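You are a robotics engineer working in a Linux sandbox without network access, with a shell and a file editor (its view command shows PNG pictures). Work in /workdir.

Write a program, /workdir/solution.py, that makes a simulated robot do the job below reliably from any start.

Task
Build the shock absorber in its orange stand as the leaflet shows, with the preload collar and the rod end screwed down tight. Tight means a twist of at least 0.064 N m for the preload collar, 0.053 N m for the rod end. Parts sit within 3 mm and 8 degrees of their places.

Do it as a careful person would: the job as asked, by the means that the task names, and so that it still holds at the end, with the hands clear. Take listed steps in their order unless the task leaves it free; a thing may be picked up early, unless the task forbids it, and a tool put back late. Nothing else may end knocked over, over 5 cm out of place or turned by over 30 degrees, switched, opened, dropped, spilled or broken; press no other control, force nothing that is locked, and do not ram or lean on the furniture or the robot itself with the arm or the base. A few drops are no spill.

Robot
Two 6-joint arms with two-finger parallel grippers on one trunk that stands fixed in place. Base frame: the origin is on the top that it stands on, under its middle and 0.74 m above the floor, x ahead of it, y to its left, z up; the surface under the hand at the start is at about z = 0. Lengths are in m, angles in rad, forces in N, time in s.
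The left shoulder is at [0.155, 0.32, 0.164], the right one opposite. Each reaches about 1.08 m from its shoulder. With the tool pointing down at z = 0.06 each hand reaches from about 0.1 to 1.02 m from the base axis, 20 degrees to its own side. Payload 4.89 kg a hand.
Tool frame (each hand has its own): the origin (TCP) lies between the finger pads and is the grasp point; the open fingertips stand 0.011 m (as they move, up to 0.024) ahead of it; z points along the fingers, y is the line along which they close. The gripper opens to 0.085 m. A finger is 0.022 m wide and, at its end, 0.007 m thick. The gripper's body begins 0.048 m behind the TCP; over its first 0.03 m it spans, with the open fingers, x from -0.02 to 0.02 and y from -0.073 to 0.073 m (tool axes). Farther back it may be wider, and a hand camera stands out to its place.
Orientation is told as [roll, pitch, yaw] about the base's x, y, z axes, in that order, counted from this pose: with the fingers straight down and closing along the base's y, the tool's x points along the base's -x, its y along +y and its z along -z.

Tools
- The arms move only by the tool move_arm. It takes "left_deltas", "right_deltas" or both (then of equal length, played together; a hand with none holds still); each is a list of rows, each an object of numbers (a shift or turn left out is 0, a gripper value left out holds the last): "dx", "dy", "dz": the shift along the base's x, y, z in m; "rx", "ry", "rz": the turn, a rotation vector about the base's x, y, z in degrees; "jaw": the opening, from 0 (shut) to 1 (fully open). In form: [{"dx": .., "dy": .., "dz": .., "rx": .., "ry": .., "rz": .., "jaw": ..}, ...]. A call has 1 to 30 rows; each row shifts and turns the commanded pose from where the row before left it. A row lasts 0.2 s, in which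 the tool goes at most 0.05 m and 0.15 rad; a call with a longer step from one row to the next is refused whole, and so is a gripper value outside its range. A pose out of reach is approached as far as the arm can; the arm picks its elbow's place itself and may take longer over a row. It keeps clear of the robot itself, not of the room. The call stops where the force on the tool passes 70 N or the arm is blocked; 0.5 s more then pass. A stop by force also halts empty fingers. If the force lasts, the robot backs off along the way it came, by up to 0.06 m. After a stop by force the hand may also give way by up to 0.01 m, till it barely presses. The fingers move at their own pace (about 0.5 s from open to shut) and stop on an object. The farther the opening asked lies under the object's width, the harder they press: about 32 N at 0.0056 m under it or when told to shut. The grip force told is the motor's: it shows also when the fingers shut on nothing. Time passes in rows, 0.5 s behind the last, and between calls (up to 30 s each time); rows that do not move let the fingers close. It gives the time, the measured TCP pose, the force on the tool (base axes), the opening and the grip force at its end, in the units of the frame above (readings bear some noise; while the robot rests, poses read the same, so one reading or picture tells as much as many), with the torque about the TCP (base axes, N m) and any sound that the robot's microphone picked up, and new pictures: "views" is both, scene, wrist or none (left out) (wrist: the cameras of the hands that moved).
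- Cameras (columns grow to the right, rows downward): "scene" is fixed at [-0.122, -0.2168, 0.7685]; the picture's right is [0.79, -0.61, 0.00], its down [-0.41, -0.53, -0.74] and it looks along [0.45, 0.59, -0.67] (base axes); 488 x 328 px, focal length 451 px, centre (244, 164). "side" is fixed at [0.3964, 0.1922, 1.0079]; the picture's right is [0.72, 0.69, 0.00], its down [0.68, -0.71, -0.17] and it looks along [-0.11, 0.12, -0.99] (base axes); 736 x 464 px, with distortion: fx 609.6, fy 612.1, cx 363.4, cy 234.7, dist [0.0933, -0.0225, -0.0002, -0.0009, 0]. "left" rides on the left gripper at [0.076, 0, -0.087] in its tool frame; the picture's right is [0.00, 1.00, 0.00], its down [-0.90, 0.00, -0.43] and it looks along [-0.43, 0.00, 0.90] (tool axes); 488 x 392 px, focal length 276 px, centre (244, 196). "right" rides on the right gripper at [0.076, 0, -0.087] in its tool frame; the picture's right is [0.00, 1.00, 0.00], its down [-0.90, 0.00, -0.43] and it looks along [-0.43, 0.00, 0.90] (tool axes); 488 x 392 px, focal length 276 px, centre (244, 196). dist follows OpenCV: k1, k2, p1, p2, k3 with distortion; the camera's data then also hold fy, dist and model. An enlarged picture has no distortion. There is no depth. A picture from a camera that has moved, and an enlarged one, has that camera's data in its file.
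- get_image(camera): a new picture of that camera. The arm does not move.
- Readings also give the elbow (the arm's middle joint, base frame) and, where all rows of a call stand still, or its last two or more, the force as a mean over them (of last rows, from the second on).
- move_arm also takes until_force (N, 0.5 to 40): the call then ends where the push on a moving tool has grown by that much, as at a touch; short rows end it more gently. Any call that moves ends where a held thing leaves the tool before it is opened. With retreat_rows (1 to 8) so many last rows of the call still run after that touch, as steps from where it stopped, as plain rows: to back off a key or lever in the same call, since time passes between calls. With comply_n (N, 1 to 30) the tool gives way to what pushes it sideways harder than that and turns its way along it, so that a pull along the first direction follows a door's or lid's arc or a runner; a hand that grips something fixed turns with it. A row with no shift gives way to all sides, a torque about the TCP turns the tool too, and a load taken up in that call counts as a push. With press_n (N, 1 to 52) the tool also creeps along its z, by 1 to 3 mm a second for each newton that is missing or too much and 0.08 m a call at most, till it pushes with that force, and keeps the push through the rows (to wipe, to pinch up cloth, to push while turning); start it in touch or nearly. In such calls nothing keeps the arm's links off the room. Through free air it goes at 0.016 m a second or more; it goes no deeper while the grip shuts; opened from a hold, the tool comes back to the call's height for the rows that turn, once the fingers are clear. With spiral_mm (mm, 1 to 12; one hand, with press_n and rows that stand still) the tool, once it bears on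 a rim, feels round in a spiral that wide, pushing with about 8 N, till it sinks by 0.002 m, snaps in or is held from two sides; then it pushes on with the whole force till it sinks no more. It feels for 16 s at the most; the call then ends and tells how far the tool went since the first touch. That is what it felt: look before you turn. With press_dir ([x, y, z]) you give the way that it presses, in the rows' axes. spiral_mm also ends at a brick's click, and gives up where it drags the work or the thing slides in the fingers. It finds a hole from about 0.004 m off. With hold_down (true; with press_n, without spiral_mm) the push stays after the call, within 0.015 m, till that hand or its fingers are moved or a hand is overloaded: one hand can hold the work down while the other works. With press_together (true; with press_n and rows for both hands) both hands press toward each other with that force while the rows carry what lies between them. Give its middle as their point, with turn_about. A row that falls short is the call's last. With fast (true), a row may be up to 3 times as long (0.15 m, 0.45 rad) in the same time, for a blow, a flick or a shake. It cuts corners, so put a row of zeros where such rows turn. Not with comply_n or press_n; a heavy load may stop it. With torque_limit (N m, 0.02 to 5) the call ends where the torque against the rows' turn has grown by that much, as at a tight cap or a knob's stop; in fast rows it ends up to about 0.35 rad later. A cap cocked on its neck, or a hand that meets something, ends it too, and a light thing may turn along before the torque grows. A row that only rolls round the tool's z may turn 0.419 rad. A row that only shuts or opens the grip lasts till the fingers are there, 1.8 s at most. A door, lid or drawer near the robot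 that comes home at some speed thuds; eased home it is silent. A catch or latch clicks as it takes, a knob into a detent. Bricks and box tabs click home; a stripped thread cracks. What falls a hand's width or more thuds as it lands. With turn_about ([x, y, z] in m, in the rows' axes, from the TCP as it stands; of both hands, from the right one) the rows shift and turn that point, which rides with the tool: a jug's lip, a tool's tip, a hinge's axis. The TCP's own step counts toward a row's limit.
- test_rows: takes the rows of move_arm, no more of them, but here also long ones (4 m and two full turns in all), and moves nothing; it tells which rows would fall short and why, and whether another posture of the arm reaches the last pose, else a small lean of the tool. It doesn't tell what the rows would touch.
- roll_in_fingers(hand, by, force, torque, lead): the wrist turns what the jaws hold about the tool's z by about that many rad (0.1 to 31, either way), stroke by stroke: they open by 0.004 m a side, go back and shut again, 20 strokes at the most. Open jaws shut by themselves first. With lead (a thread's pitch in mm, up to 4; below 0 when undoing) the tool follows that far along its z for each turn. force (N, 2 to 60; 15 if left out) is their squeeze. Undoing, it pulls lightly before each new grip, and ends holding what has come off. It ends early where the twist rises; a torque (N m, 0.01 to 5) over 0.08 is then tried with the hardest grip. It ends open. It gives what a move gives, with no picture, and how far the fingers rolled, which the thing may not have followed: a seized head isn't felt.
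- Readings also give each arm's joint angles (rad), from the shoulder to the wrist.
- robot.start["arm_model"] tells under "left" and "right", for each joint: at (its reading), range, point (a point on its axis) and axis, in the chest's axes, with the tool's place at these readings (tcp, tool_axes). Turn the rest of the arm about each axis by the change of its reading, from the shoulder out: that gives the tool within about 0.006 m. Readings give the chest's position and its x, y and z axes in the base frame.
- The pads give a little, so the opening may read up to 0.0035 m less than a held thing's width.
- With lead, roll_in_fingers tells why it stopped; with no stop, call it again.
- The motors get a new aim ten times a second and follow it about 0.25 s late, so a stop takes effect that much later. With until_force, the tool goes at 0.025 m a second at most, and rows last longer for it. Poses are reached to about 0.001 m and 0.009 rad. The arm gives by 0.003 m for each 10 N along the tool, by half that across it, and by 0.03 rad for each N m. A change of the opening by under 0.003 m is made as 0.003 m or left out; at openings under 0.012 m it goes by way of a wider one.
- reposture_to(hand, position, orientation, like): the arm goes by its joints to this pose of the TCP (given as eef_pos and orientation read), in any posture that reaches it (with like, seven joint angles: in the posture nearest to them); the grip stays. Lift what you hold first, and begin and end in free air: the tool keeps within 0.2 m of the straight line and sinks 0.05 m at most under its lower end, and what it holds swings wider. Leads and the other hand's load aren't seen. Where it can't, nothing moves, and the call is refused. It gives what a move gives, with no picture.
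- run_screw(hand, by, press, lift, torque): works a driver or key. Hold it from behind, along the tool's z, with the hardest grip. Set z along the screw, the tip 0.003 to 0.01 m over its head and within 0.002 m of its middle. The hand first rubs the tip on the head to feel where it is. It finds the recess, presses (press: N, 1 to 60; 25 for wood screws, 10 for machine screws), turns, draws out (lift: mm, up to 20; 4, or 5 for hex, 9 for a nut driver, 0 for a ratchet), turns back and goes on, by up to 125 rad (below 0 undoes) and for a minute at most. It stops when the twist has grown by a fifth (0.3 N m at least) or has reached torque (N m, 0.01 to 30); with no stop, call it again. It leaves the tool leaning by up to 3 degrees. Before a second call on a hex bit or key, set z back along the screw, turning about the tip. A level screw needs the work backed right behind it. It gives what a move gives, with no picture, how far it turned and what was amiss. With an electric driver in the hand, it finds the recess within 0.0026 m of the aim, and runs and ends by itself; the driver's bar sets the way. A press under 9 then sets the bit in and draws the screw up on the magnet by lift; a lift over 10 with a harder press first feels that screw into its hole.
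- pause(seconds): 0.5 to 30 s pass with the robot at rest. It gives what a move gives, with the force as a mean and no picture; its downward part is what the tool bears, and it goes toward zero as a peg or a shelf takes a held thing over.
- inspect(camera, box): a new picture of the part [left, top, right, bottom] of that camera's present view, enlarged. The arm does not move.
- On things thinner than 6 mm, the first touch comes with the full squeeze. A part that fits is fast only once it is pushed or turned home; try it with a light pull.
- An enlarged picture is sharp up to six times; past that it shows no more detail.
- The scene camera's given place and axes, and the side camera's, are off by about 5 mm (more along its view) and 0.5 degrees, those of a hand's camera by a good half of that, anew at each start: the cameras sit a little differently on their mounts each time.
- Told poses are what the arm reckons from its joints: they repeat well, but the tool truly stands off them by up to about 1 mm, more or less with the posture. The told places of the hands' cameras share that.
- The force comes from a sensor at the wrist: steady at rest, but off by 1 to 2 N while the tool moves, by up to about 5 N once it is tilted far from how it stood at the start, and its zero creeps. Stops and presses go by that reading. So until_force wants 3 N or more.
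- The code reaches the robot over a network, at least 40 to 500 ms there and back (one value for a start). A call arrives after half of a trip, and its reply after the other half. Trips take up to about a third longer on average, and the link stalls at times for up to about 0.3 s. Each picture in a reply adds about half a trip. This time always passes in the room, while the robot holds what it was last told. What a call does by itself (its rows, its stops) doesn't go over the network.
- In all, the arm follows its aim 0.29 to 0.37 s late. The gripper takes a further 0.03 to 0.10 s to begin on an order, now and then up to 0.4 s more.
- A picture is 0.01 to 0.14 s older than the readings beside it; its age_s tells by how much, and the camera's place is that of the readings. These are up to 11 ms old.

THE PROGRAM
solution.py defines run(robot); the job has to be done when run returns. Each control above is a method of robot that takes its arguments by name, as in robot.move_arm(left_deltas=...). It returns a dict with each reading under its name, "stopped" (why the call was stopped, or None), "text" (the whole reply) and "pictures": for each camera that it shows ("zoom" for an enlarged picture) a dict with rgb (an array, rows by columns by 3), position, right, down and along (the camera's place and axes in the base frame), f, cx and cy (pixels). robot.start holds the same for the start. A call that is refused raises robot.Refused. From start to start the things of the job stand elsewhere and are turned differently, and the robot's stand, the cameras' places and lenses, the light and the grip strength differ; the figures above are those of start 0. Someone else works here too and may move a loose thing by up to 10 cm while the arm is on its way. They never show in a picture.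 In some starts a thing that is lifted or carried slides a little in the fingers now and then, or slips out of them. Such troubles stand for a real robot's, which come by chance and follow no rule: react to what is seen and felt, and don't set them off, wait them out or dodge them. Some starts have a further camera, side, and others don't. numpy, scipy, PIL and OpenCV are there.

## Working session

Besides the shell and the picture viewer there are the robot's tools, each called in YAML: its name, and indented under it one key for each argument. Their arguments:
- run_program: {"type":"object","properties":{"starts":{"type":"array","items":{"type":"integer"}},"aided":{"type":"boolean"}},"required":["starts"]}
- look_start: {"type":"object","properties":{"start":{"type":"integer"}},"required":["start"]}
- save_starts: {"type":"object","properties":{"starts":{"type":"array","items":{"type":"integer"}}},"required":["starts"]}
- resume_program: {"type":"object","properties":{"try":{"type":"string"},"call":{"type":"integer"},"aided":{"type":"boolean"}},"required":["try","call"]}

Start 0 reads:
t: 0.0
left_eef_pos: [0.4322, 0.5884, 0.2948]
left_orientation: [0.0, 0.0, 0.0]
left_contact_force: [0.0, 0.0, 0.0]
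left_moment: [0.0, 0.0, 0.0]
left_grip_width: 0.0851
left_grasp_force: 0.0
left_joint angles: [-0.759, -0.248, 0.0, 1.918, 1.67, 1.571, -0.759]
left_elbow: [-0.0109, 0.3429, 0.576]
right_eef_pos: [0.3829, 0.0641, 0.3296]
right_orientation: [0.0, 0.0, 0.0]
right_contact_force: [0.0, 0.0, 0.0]
right_moment: [0.0, 0.0, 0.0]
right_grip_width: 0.0851
right_grasp_force: 0.1
right_joint angles: [0.75, 0.176, 0.0, 1.422, 1.599, 1.571, 0.75]
right_elbow: [0.11, -0.3638, 0.5819]
chest position: [0.0001, -0.0, 0.1642]
chest axes: [[1.0, 0.0, 0.0], [0.0, 1.0, 0.0], [0.0, 0.0, 1.0]]
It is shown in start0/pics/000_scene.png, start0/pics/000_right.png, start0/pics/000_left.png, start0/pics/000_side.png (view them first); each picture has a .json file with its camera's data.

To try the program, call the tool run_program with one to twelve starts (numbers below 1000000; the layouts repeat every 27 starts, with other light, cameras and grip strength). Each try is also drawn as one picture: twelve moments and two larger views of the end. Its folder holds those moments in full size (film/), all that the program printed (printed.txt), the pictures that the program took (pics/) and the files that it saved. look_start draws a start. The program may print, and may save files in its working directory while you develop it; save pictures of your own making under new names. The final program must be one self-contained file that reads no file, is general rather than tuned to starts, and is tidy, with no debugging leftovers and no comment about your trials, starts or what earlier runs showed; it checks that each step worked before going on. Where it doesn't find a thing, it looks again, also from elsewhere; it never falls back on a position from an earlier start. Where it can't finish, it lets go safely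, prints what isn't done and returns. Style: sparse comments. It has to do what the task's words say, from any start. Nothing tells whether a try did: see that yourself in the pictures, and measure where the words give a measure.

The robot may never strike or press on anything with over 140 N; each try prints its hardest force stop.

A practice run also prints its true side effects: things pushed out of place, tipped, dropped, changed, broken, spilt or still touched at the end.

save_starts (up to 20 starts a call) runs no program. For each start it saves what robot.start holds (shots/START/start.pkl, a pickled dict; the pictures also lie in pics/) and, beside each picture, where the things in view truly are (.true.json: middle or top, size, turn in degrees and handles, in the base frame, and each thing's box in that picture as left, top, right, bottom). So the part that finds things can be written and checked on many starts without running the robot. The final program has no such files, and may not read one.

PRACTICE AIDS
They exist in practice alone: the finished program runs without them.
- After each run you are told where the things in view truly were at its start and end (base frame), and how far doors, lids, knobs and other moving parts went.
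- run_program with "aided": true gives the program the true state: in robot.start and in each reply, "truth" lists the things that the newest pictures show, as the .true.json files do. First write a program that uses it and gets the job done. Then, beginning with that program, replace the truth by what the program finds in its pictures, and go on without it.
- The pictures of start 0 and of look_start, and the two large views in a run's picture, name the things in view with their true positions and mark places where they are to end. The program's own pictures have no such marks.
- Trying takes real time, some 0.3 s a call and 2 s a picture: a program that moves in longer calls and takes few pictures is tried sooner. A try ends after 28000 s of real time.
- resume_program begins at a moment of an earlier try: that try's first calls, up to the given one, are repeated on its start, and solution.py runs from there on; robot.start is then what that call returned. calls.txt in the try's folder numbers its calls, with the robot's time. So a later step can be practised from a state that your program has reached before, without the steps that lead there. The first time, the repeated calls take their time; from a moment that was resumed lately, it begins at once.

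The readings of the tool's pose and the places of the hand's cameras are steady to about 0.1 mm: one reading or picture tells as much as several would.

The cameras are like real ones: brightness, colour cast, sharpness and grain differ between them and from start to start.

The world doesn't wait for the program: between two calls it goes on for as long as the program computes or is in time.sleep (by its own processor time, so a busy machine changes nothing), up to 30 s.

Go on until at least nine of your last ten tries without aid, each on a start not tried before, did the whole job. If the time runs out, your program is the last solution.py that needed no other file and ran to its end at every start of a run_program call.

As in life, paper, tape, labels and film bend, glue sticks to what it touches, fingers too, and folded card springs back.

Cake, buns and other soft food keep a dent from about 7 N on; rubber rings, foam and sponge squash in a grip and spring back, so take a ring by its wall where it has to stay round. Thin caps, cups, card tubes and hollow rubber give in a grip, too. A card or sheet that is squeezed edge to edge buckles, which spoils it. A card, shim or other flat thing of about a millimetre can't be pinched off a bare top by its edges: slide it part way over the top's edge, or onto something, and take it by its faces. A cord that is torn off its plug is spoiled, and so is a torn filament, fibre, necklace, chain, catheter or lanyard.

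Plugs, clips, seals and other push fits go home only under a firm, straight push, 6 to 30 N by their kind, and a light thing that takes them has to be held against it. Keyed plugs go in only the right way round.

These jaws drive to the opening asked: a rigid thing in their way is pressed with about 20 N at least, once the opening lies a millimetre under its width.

```bash
cd /workdir; ls -laR . | head -50; cat start0/pics/*.json; nproc; free -g; python3 -c "import cv2, scipy, numpy; print(cv2.__version__, scipy.__version__, numpy.__version__)"
```

```text
.:
total 16
drwxr-xr-x  4 agent agent 4096 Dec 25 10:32 .
drwxr-xr-x 22 root  root  4096 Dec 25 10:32 ..
drwxr-xr-x  2 agent agent 4096 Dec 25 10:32 pics
drwxr-xr-x  3 agent agent 4096 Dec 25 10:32 start0

./pics:
total 8
drwxr-xr-x 2 agent agent 4096 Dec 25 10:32 .
drwxr-xr-x 4 agent agent 4096 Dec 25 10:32 ..

./start0:
total 12
drwxr-xr-x 3 agent agent 4096 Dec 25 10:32 .
drwxr-xr-x 4 agent agent 4096 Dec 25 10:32 ..
drwxr-xr-x 2 agent agent 4096 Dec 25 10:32 pics

./start0/pics:
total 1348
drwxr-xr-x 2 agent agent   4096 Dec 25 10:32 .
drwxr-xr-x 3 agent agent   4096 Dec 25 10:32 ..
-rw-r--r-- 1 agent agent    196 Jan  1  1970 000_left.json
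-rw-r--r-- 1 agent agent 268189 Jan  1  1970 000_left.png
-rw-r--r-- 1 agent agent    194 Jan  1  1970 000_right.json
-rw-r--r-- 1 agent agent 293540 Jan  1  1970 000_right.png
-rw-r--r-- 1 agent agent    194 Jan  1  1970 000_scene.json
-rw-r--r-- 1 agent agent 274667 Jan  1  1970 000_scene.png
-rw-r--r-- 1 agent agent    277 Jan  1  1970 000_side.json
-rw-r--r-- 1 agent agent 511463 Jan  1  1970 000_side.png
{"position": [0.3557, 0.588, 0.3807], "right": [-0.0002, 1.0, -0.0015], "down": [0.9039, 0.0008, 0.4278], "along": [0.4278, -0.0012, -0.9039], "f": 276.0, "cx": 244.0, "cy": 196.0, "age_s": 0.025}{"position": [0.306, 0.0635, 0.417], "right": [-0.0004, 1.0, -0.0019], "down": [0.9037, 0.0011, 0.4281], "along": [0.4281, -0.0015, -0.9037], "f": 276.0, "cx": 244.0, "cy": 196.0, "age_s": 0.03}{"position": [-0.122, -0.2168, 0.7685], "right": [0.7939, -0.608, 0.0], "down": [-0.409, -0.534, -0.74], "along": [0.4499, 0.5875, -0.6726], "f": 450.6, "cx": 244.0, "cy": 164.0, "age_s": 0.063}{"position": [0.3964, 0.1922, 1.0079], "right": [0.7221, 0.6917, 0.0], "down": [0.6822, -0.7122, -0.1651], "along": [-0.1142, 0.1193, -0.9863], "f": 609.6, "cx": 363.4, "cy": 234.7, "fy": 612.1, "dist": [0.0933, -0.0225, -0.0002, -0.0009, 0], "model": "radial", "age_s": 0.082}2
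               total        used        free      shared  buff/cache   available
Mem:               3           0           3           0           0           3
Swap:              0           0           0
4.12.0 1.16.1 2.3.5
```

View /workdir/start0/pics/000_scene.png

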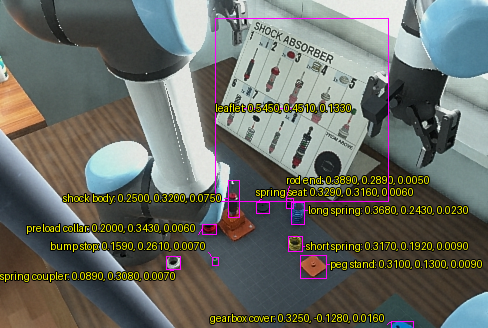

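View /workdir/start0/pics/000_right.png

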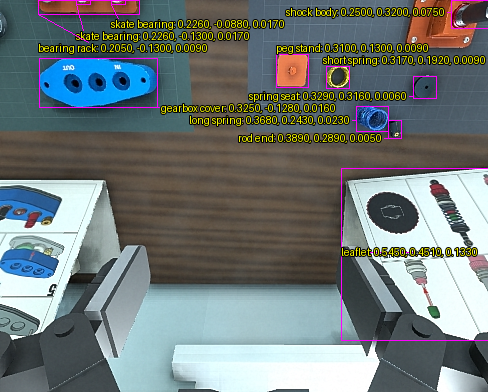

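View /workdir/start0/pics/000_left.png

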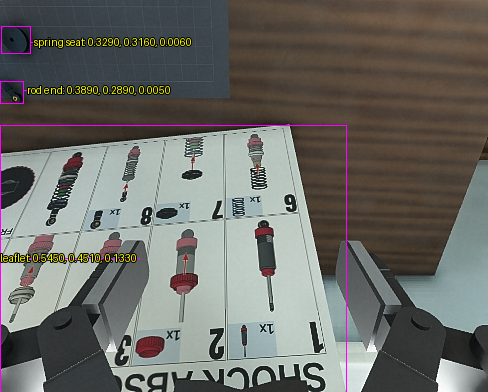

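View /workdir/start0/pics/000_side.png

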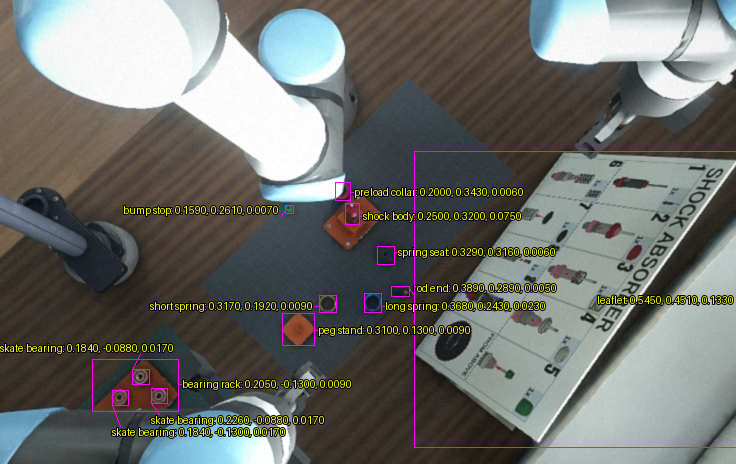

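save_starts:
  starts: [0,1,2,3,4,5,6,7,8,9,10,11,12,13,14,15,16,17,18,19]

```text
shots/0: start.pkl, pics/000_scene.true.json, pics/000_right.true.json, pics/000_left.true.json, pics/000_side.true.json
shots/1: start.pkl, pics/000_scene.true.json, pics/000_right.true.json, pics/000_left.true.json, pics/000_side.true.json
shots/2: start.pkl, pics/000_scene.true.json, pics/000_right.true.json, pics/000_left.true.json, pics/000_side.true.json
shots/3: start.pkl, pics/000_scene.true.json, pics/000_right.true.json, pics/000_left.true.json, pics/000_side.true.json
shots/4: start.pkl, pics/000_scene.true.json, pics/000_right.true.json, pics/000_left.true.json, pics/000_side.true.json
shots/5: start.pkl, pics/000_scene.true.json, pics/000_right.true.json, pics/000_left.true.json, pics/000_side.true.json
shots/6: start.pkl, pics/000_scene.true.json, pics/000_right.true.json, pics/000_left.true.json, pics/000_side.true.json
shots/7: start.pkl, pics/000_scene.true.json, pics/000_right.true.json, pics/000_left.true.json, pics/000_side.true.json
shots/8: start.pkl, pics/000_scene.true.json, pics/000_right.true.json, pics/000_left.true.json, pics/000_side.true.json
shots/9: start.pkl, pics/000_scene.true.json, pics/000_right.true.json, pics/000_left.true.json, pics/000_side.true.json
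shots/10: start.pkl, pics/000_scene.true.json, pics/000_right.true.json, pics/000_left.true.json, pics/000_side.true.json
shots/11: start.pkl, pics/000_scene.true.json, pics/000_right.true.json, pics/000_left.true.json, pics/000_side.true.json
shots/12: start.pkl, pics/000_scene.true.json, pics/000_right.true.json, pics/000_left.true.json, pics/000_side.true.json
shots/13: start.pkl, pics/000_scene.true.json, pics/000_right.true.json, pics/000_left.true.json, pics/000_side.true.json
shots/14: start.pkl, pics/000_scene.true.json, pics/000_right.true.json, pics/000_left.true.json, pics/000_side.true.json
shots/15: start.pkl, pics/000_scene.true.json, pics/000_right.true.json, pics/000_left.true.json, pics/000_side.true.json
shots/16: start.pkl, pics/000_scene.true.json, pics/000_right.true.json, pics/000_left.true.json, pics/000_side.true.json
shots/17: start.pkl, pics/000_scene.true.json, pics/000_right.true.json, pics/000_left.true.json, pics/000_side.true.json
shots/18: start.pkl, pics/000_scene.true.json, pics/000_right.true.json, pics/000_left.true.json, pics/000_side.true.json
shots/19: start.pkl, pics/000_scene.true.json, pics/000_right.true.json, pics/000_left.true.json, pics/000_side.true.json
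```

save_starts:
  starts: [20,21,22,23,24,25,26,27,28,29,30,31,54,55]

```text
shots/20: start.pkl, pics/000_scene.true.json, pics/000_right.true.json, pics/000_left.true.json, pics/000_side.true.json
shots/21: start.pkl, pics/000_scene.true.json, pics/000_right.true.json, pics/000_left.true.json, pics/000_side.true.json
shots/22: start.pkl, pics/000_scene.true.json, pics/000_right.true.json, pics/000_left.true.json, pics/000_side.true.json
shots/23: start.pkl, pics/000_scene.true.json, pics/000_right.true.json, pics/000_left.true.json, pics/000_side.true.json
shots/24: start.pkl, pics/000_scene.true.json, pics/000_right.true.json, pics/000_left.true.json, pics/000_side.true.json
shots/25: start.pkl, pics/000_scene.true.json, pics/000_right.true.json, pics/000_left.true.json, pics/000_side.true.json
shots/26: start.pkl, pics/000_scene.true.json, pics/000_right.true.json, pics/000_left.true.json, pics/000_side.true.json
shots/27: start.pkl, pics/000_scene.true.json, pics/000_right.true.json, pics/000_left.true.json, pics/000_side.true.json
shots/28: start.pkl, pics/000_scene.true.json, pics/000_right.true.json, pics/000_left.true.json, pics/000_side.true.json
shots/29: start.pkl, pics/000_scene.true.json, pics/000_right.true.json, pics/000_left.true.json, pics/000_side.true.json
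shots/30: start.pkl, pics/000_scene.true.json, pics/000_right.true.json, pics/000_left.true.json, pics/000_side.true.json
shots/31: start.pkl, pics/000_scene.true.json, pics/000_right.true.json, pics/000_left.true.json, pics/000_side.true.json
shots/54: start.pkl, pics/000_scene.true.json, pics/000_right.true.json, pics/000_left.true.json, pics/000_side.true.json
shots/55: start.pkl, pics/000_scene.true.json, pics/000_right.true.json, pics/000_left.true.json, pics/000_side.true.json
```

```bash
cd /workdir; ls shots/0 shots/0/pics; for f in shots/0/pics/*.true.json; do echo $f; cat $f; echo; done; python3 -c "
import pickle
s=pickle.load(open('shots/0/start.pkl','rb'))
for k,v in s.items():
    if k=='pictures':
        for c,p in v.items(): print(c,{a:(b if a!='rgb' else b.shape) for a,b in p.items()})
    else: print(k,':',v)
"
```

```text
shots/0:
pics
start.pkl

shots/0/pics:
000_left.json
000_left.png
000_left.true.json
000_right.json
000_right.png
000_right.true.json
000_scene.json
000_scene.png
000_scene.true.json
000_side.json
000_side.png
000_side.true.json
shots/0/pics/000_left.true.json
{"time_s": 0.0, "things": [{"name": "short spring", "centre": [0.317, 0.192, 0.009], "size": [0.027, 0.027, 0.018], "yaw": -175.0, "tilt": 0, "foot_top_z": [0.0, 0.018]}, {"name": "spring coupler", "centre": [0.089, 0.308, 0.007], "size": [0.028, 0.028, 0.013], "yaw": 67.0, "tilt": 0, "foot_top_z": [0.0, 0.013]}, {"name": "bump stop", "centre": [0.159, 0.261, 0.007], "size": [0.013, 0.013, 0.013], "yaw": -45.0, "tilt": 0, "foot_top_z": [0.0, 0.013]}, {"name": "long spring", "centre": [0.368, 0.243, 0.023], "size": [0.027, 0.027, 0.046], "yaw": 59.0, "tilt": 0, "foot_top_z": [0.0, 0.046]}, {"name": "spring seat", "centre": [0.329, 0.316, 0.006], "size": [0.028, 0.028, 0.012],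 "yaw": -58.0, "tilt": 0, "foot_top_z": [0.0, 0.012], "box": [1, 26, 30, 53]}, {"name": "preload collar", "centre": [0.2, 0.343, 0.006], "size": [0.03, 0.03, 0.012], "yaw": -35.0, "tilt": 0, "foot_top_z": [0.0, 0.013]}, {"name": "rod end", "centre": [0.389, 0.289, 0.005], "size": [0.012, 0.01, 0.027], "yaw": 120.0, "tilt": 95, "foot_top_z": [-0.002, 0.011], "box": [0, 81, 23, 103]}, {"name": "leaflet", "centre": [0.545, 0.451, 0.133], "size": [0.42, 0.193, 0.265], "yaw": -84.0, "tilt": 0, "foot_top_z": [0.0, 0.265], "box": [0, 125, 346, 392]}, {"name": "peg stand", "centre": [0.31, 0.13, 0.009], "size": [0.04, 0.04, 0.017], "yaw": -90.0, "tilt": 0, "foot_top_z": [0.0, 0.017]}, {"name": "gearbox cover", "centre": [0.325, -0.128, 0.016], "size": [0.144, 0.058, 0.033], "yaw": -87.0, "tilt": 0, "foot_top_z": [0.0, 0.033]}, {"name": "skate bearing", "centre": [0.226, -0.088, 0.017], "size": [0.022, 0.022, 0.007], "yaw": -90.0, "tilt": 0, "foot_top_z": [0.013, 0.02]}, {"name": "shock body", "centre": [0.25, 0.32, 0.075], "size": [0.024, 0.024, 0.121], "yaw": -90.0, "tilt": 0, "foot_top_z": [0.014, 0.135]}, {"name": "skate bearing", "centre": [0.226, -0.13, 0.017], "size": [0.022, 0.022, 0.007], "yaw": -90.0, "tilt": 0, "foot_top_z": [0.013, 0.02]}, {"name": "skate bearing", "centre": [0.184, -0.088, 0.017], "size": [0.022, 0.022, 0.007], "yaw": -90.0, "tilt": 0, "foot_top_z": [0.013, 0.02]}, {"name": "skate bearing", "centre": [0.184, -0.13, 0.017], "size": [0.022, 0.022, 0.007], "yaw": -90.0, "tilt": 0, "foot_top_z": [0.013, 0.02]}, {"name": "bearing rack", "centre": [0.205, -0.13, 0.009], "size": [0.122, 0.08, 0.017], "yaw": -90.0, "tilt": 0, "foot_top_z": [0.0, 0.017]}]}
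shots/0/pics/000_right.true.json
{"time_s": 0.0, "things": [{"name": "short spring", "centre": [0.317, 0.192, 0.009], "size": [0.027, 0.027, 0.018], "yaw": -175.0, "tilt": 0, "foot_top_z": [0.0, 0.018], "box": [326, 66, 349, 88]}, {"name": "spring coupler", "centre": [0.089, 0.308, 0.007], "size": [0.028, 0.028, 0.013], "yaw": 67.0, "tilt": 0, "foot_top_z": [0.0, 0.013]}, {"name": "bump stop", "centre": [0.159, 0.261, 0.007], "size": [0.013, 0.013, 0.013], "yaw": -45.0, "tilt": 0, "foot_top_z": [0.0, 0.013]}, {"name": "long spring", "centre": [0.368, 0.243, 0.023], "size": [0.027, 0.027, 0.046], "yaw": 59.0, "tilt": 0, "foot_top_z": [0.0, 0.046], "box": [356, 106, 388, 131]}, {"name": "spring seat", "centre": [0.329, 0.316, 0.006], "size": [0.028, 0.028, 0.012], "yaw": -58.0, "tilt": 0, "foot_top_z": [0.0, 0.012], "box": [413, 76, 436, 98]}, {"name": "preload collar", "centre": [0.2, 0.343, 0.006], "size": [0.03, 0.03, 0.012], "yaw": -35.0, "tilt": 0, "foot_top_z": [0.0, 0.013]}, {"name": "rod end", "centre": [0.389, 0.289, 0.005], "size": [0.012, 0.01, 0.027], "yaw": 120.0, "tilt": 95, "foot_top_z": [-0.002, 0.011], "box": [388, 120, 401, 138]}, {"name": "leaflet", "centre": [0.545, 0.451, 0.133], "size": [0.42, 0.193, 0.265], "yaw": -84.0, "tilt": 0, "foot_top_z": [0.0, 0.265], "box": [341, 168, 488, 340]}, {"name": "peg stand", "centre": [0.31, 0.13, 0.009], "size": [0.04, 0.04, 0.017], "yaw": -90.0, "tilt": 0, "foot_top_z": [0.0, 0.017], "box": [276, 54, 308, 87]}, {"name": "gearbox cover", "centre": [0.325, -0.128, 0.016], "size": [0.144, 0.058, 0.033], "yaw": -87.0, "tilt": 0, "foot_top_z": [0.0, 0.033], "box": [39, 58, 157, 107]}, {"name": "skate bearing", "centre": [0.226, -0.088, 0.017], "size": [0.022, 0.022, 0.007], "yaw": -90.0, "tilt": 0, "foot_top_z": [0.013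, 0.02], "box": [111, 0, 125, 4]}, {"name": "shock body", "centre": [0.25, 0.32, 0.075], "size": [0.024, 0.024, 0.121], "yaw": -90.0, "tilt": 0, "foot_top_z": [0.014, 0.135], "box": [451, 0, 488, 28]}, {"name": "skate bearing", "centre": [0.226, -0.13, 0.017], "size": [0.022, 0.022, 0.007], "yaw": -90.0, "tilt": 0, "foot_top_z": [0.013, 0.02], "box": [76, 0, 90, 4]}, {"name": "skate bearing", "centre": [0.184, -0.088, 0.017], "size": [0.022, 0.022, 0.007], "yaw": -90.0, "tilt": 0, "foot_top_z": [0.013, 0.02]}, {"name": "skate bearing", "centre": [0.184, -0.13, 0.017], "size": [0.022, 0.022, 0.007], "yaw": -90.0, "tilt": 0, "foot_top_z": [0.013, 0.02]}, {"name": "bearing rack", "centre": [0.205, -0.13, 0.009], "size": [0.122, 0.08, 0.017], "yaw": -90.0, "tilt": 0, "foot_top_z": [0.0, 0.017], "box": [38, 0, 139, 14]}]}
shots/0/pics/000_scene.true.json
{"time_s": 0.0, "things": [{"name": "short spring", "centre": [0.317, 0.192, 0.009], "size": [0.027, 0.027, 0.018], "yaw": -175.0, "tilt": 0, "foot_top_z": [0.0, 0.018], "box": [288, 236, 302, 251]}, {"name": "spring coupler", "centre": [0.089, 0.308, 0.007], "size": [0.028, 0.028, 0.013], "yaw": 67.0, "tilt": 0, "foot_top_z": [0.0, 0.013], "box": [166, 256, 180, 269]}, {"name": "bump stop", "centre": [0.159, 0.261, 0.007], "size": [0.013, 0.013, 0.013], "yaw": -45.0, "tilt": 0, "foot_top_z": [0.0, 0.013], "box": [212, 257, 218, 265]}, {"name": "long spring", "centre": [0.368, 0.243, 0.023], "size": [0.027, 0.027, 0.046], "yaw": 59.0, "tilt": 0, "foot_top_z": [0.0, 0.046], "box": [291, 202, 304, 224]}, {"name": "spring seat", "centre": [0.329, 0.316, 0.006], "size": [0.028, 0.028, 0.012], "yaw": -58.0, "tilt": 0, "foot_top_z": [0.0, 0.012], "box": [256, 202, 269, 213]}, {"name": "preload collar", "centre": [0.2, 0.343, 0.006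], "size": [0.03, 0.03, 0.012], "yaw": -35.0, "tilt": 0, "foot_top_z": [0.0, 0.013], "box": [202, 224, 216, 234]}, {"name": "rod end", "centre": [0.389, 0.289, 0.005], "size": [0.012, 0.01, 0.027], "yaw": 120.0, "tilt": 95, "foot_top_z": [-0.002, 0.011], "box": [286, 198, 293, 208]}, {"name": "leaflet", "centre": [0.545, 0.451, 0.133], "size": [0.42, 0.193, 0.265], "yaw": -84.0, "tilt": 0, "foot_top_z": [0.0, 0.265], "box": [215, 18, 388, 201]}, {"name": "peg stand", "centre": [0.31, 0.13, 0.009], "size": [0.04, 0.04, 0.017], "yaw": -90.0, "tilt": 0, "foot_top_z": [0.0, 0.017], "box": [300, 255, 326, 278]}, {"name": "gearbox cover", "centre": [0.325, -0.128, 0.016], "size": [0.144, 0.058, 0.033], "yaw": -87.0, "tilt": 0, "foot_top_z": [0.0, 0.033], "box": [391, 321, 413, 328]}, {"name": "skate bearing", "centre": [0.226, -0.088, 0.017], "size": [0.022, 0.022, 0.007], "yaw": -90.0, "tilt": 0, "foot_top_z": [0.013, 0.02]}, {"name": "shock body", "centre": [0.25, 0.32, 0.075], "size": [0.024, 0.024, 0.121], "yaw": -90.0, "tilt": 0, "foot_top_z": [0.014, 0.135], "box": [228, 180, 239, 217]}, {"name": "skate bearing", "centre": [0.226, -0.13, 0.017], "size": [0.022, 0.022, 0.007], "yaw": -90.0, "tilt": 0, "foot_top_z": [0.013, 0.02]}, {"name": "skate bearing", "centre": [0.184, -0.088, 0.017], "size": [0.022, 0.022, 0.007], "yaw": -90.0, "tilt": 0, "foot_top_z": [0.013, 0.02]}, {"name": "skate bearing", "centre": [0.184, -0.13, 0.017], "size": [0.022, 0.022, 0.007], "yaw": -90.0, "tilt": 0, "foot_top_z": [0.013, 0.02]}, {"name": "bearing rack", "centre": [0.205, -0.13, 0.009], "size": [0.122, 0.08, 0.017], "yaw": -90.0, "tilt": 0, "foot_top_z": [0.0, 0.017]}]}
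shots/0/pics/000_side.true.json
{"time_s": 0.0, "things": [{"name": "short spring", "centre": [0.317, 0.192, 0.009], "size": [0.027, 0.027, 0.018], "yaw": -175.0, "tilt": 0, "foot_top_z": [0.0, 0.018], "box": [319, 295, 336, 312]}, {"name": "spring coupler", "centre": [0.089, 0.308, 0.007], "size": [0.028, 0.028, 0.013], "yaw": 67.0, "tilt": 0, "foot_top_z": [0.0, 0.013]}, {"name": "bump stop", "centre": [0.159, 0.261, 0.007], "size": [0.013, 0.013, 0.013], "yaw": -45.0, "tilt": 0, "foot_top_z": [0.0, 0.013], "box": [285, 205, 293, 213]}, {"name": "long spring", "centre": [0.368, 0.243, 0.023], "size": [0.027, 0.027, 0.046], "yaw": 59.0, "tilt": 0, "foot_top_z": [0.0, 0.046], "box": [364, 293, 381, 312]}, {"name": "spring seat", "centre": [0.329, 0.316, 0.006], "size": [0.028, 0.028, 0.012], "yaw": -58.0, "tilt": 0, "foot_top_z": [0.0, 0.012], "box": [377, 246, 394, 264]}, {"name": "preload collar", "centre": [0.2, 0.343, 0.006], "size": [0.03, 0.03, 0.012], "yaw": -35.0, "tilt": 0, "foot_top_z": [0.0, 0.013], "box": [335, 182, 350, 200]}, {"name": "rod end", "centre": [0.389, 0.289, 0.005], "size": [0.012, 0.01, 0.027], "yaw": 120.0, "tilt": 95, "foot_top_z": [-0.002, 0.011], "box": [391, 286, 409, 296]}, {"name": "leaflet", "centre": [0.545, 0.451, 0.133], "size": [0.42, 0.193, 0.265], "yaw": -84.0, "tilt": 0, "foot_top_z": [0.0, 0.265], "box": [414, 151, 741, 447]}, {"name": "peg stand", "centre": [0.31, 0.13, 0.009], "size": [0.04, 0.04, 0.017], "yaw": -90.0, "tilt": 0, "foot_top_z": [0.0, 0.017], "box": [282, 313, 314, 345]}, {"name": "gearbox cover", "centre": [0.325, -0.128, 0.016], "size": [0.144, 0.058, 0.033], "yaw": -87.0, "tilt": 0, "foot_top_z": [0.0, 0.033]}, {"name": "skate bearing", "centre": [0.226, -0.088, 0.017], "size": [0.022, 0.022, 0.007], "yaw": -90.0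, "tilt": 0, "foot_top_z": [0.013, 0.02], "box": [151, 388, 167, 403]}, {"name": "shock body", "centre": [0.25, 0.32, 0.075], "size": [0.024, 0.024, 0.121], "yaw": -90.0, "tilt": 0, "foot_top_z": [0.014, 0.135], "box": [345, 203, 359, 224]}, {"name": "skate bearing", "centre": [0.226, -0.13, 0.017], "size": [0.022, 0.022, 0.007], "yaw": -90.0, "tilt": 0, "foot_top_z": [0.013, 0.02]}, {"name": "skate bearing", "centre": [0.184, -0.088, 0.017], "size": [0.022, 0.022, 0.007], "yaw": -90.0, "tilt": 0, "foot_top_z": [0.013, 0.02], "box": [132, 369, 149, 384]}, {"name": "skate bearing", "centre": [0.184, -0.13, 0.017], "size": [0.022, 0.022, 0.007], "yaw": -90.0, "tilt": 0, "foot_top_z": [0.013, 0.02], "box": [112, 390, 128, 405]}, {"name": "bearing rack", "centre": [0.205, -0.13, 0.009], "size": [0.122, 0.08, 0.017], "yaw": -90.0, "tilt": 0, "foot_top_z": [0.0, 0.017], "box": [92, 359, 178, 411]}]}
stopped : None
text : t: 0.0
left_eef_pos: [0.4322, 0.5884, 0.2948]
left_orientation: [0.0, 0.0, 0.0]
left_contact_force: [0.0, 0.0, 0.0]
left_moment: [0.0, 0.0, 0.0]
left_grip_width: 0.0851
left_grasp_force: 0.0
left_joint angles: [-0.759, -0.248, 0.0, 1.918, 1.67, 1.571, -0.759]
left_elbow: [-0.0109, 0.3429, 0.576]
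right_eef_pos: [0.3829, 0.0641, 0.3296]
right_orientation: [0.0, 0.0, 0.0]
right_contact_force: [0.0, 0.0, 0.0]
right_moment: [0.0, 0.0, 0.0]
right_grip_width: 0.0851
right_grasp_force: 0.1
right_joint angles: [0.75, 0.176, 0.0, 1.422, 1.599, 1.571, 0.75]
right_elbow: [0.11, -0.3638, 0.5819]
chest position: [0.0001, -0.0, 0.1642]
chest axes: [[1.0, 0.0, 0.0], [0.0, 1.0, 0.0], [0.0, 0.0, 1.0]]
t : 0.0
left_eef_pos : [0.4322, 0.5884, 0.2948]
left_orientation : [0.0, 0.0, 0.0]
left_contact_force : [0.0, 0.0, 0.0]
left_moment : [0.0, 0.0, 0.0]
left_grip_width : 0.0851
left_grasp_force : 0.0
left_joint angles : [-0.759, -0.248, 0.0, 1.918, 1.67, 1.571, -0.759]
left_elbow : [-0.0109, 0.3429, 0.576]
right_eef_pos : [0.3829, 0.0641, 0.3296]
right_orientation : [0.0, 0.0, 0.0]
right_contact_force : [0.0, 0.0, 0.0]
right_moment : [0.0, 0.0, 0.0]
right_grip_width : 0.0851
right_grasp_force : 0.1
right_joint angles : [0.75, 0.176, 0.0, 1.422, 1.599, 1.571, 0.75]
right_elbow : [0.11, -0.3638, 0.5819]
chest position : [0.0001, -0.0, 0.1642]
chest axes : [[1.0, 0.0, 0.0], [0.0, 1.0, 0.0], [0.0, 0.0, 1.0]]
scene {'position': array([-0.122 , -0.2168,  0.7685]), 'right': array([ 0.7939, -0.608 ,  0.    ]), 'down': array([-0.409, -0.534, -0.74 ]), 'along': array([ 0.4499,  0.5875, -0.6726]), 'f': 450.6, 'cx': 244.0, 'cy': 164.0, 'age_s': 0.063, 'rgb': (328, 488, 3)}
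right {'position': array([0.306 , 0.0635, 0.417 ]), 'right': array([-4.0e-04,  1.0e+00, -1.9e-03]), 'down': array([0.9037, 0.0011, 0.4281]), 'along': array([ 0.4281, -0.0015, -0.9037]), 'f': 276.0, 'cx': 244.0, 'cy': 196.0, 'age_s': 0.03, 'rgb': (392, 488, 3)}
left {'position': array([0.3557, 0.588 , 0.3807]), 'right': array([-2.0e-04,  1.0e+00, -1.5e-03]), 'down': array([9.039e-01, 8.000e-04, 4.278e-01]), 'along': array([ 0.4278, -0.0012, -0.9039]), 'f': 276.0, 'cx': 244.0, 'cy': 196.0, 'age_s': 0.025, 'rgb': (392, 488, 3)}
side {'position': array([0.3964, 0.1922, 1.0079]), 'right': array([0.7221, 0.6917, 0.    ]), 'down': array([ 0.6822, -0.7122, -0.1651]), 'along': array([-0.1142,  0.1193, -0.9863]), 'f': 609.6, 'cx': 363.4, 'cy': 234.7, 'fy': 612.1, 'dist': array([ 0.0933, -0.0225, -0.0002, -0.0009,  0.    ]), 'model': 'radial', 'age_s': 0.082, 'rgb': (464, 736, 3)}
arm_model : {'left': {'at': [-0.75852, -0.24696, 0.0, 1.91812, 1.67098, 1.57097, -0.75887], 'range': [[-2.96706, 2.96706], [-1.65806, 1.95477], [0.0, 0.0], [0.03491, 2.86234], [-1.15192, 4.76475], [-2.96706, 2.96706], [-3.05433, 3.05433]], 'point': [[0.06, 0.42, 0.0], [0.1549, 0.3198, 0.0], [0.1549, 0.3198, 0.0], [-0.0106, 0.3434, 0.4121], [0.2725, 0.6117, 0.3729], [0.3598, 0.5196, 0.3729], [0.4324, 0.5884, 0.2728]], 'axis': [[0.0, 0.0, -1.0], [-0.6879, 0.7258, 0.0], [0.0, 0.0, 0.0], [-0.6879, 0.7258, 0.0], [0.6879, -0.7258, 0.0], [0.7258, 0.6879, -0.0002], [0.0002, 0.0, 1.0]], 'slides': [False, False, False, False, False, False, False], 'tcp': [0.4324, 0.5883, 0.1308], 'tool_axes': [[-1.0, 0.0002, 0.0002], [0.0002, 1.0, 0.0], [-0.0002, 0.0, -1.0]]}, 'right': {'at': [0.75014, 0.17593, 0.0, 1.42244, 1.5982, 1.5708, 0.74997], 'range': [[-2.96706, 2.96706], [-1.65806, 1.95477], [0.0, 0.0], [0.03491, 2.86234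], [-1.15192, 4.76475], [-2.96706, 2.96706], [-3.05433, 3.05433]], 'point': [[0.06, -0.42, 0.0], [-0.0341, -0.319, 0.0], [-0.0341, -0.319, 0.0], [0.1096, -0.3642, 0.4185], [0.3963, -0.097, 0.4077], [0.3098, -0.0041, 0.4077], [0.3829, 0.064, 0.3077]], 'axis': [[0.0, 0.0, 1.0], [-0.6817, 0.7316, 0.0], [0.0, 0.0, 0.0], [-0.6817, 0.7316, 0.0], [0.6817, -0.7316, 0.0], [-0.7316, -0.6817, 0.0001], [-0.0001, -0.0001, -1.0]], 'slides': [False, False, False, False, False, False, False], 'tcp': [0.3829, 0.064, 0.1656], 'tool_axes': [[-1.0, -0.0001, 0.0001], [-0.0001, 1.0, -0.0001], [-0.0001, -0.0001, -1.0]]}}
```

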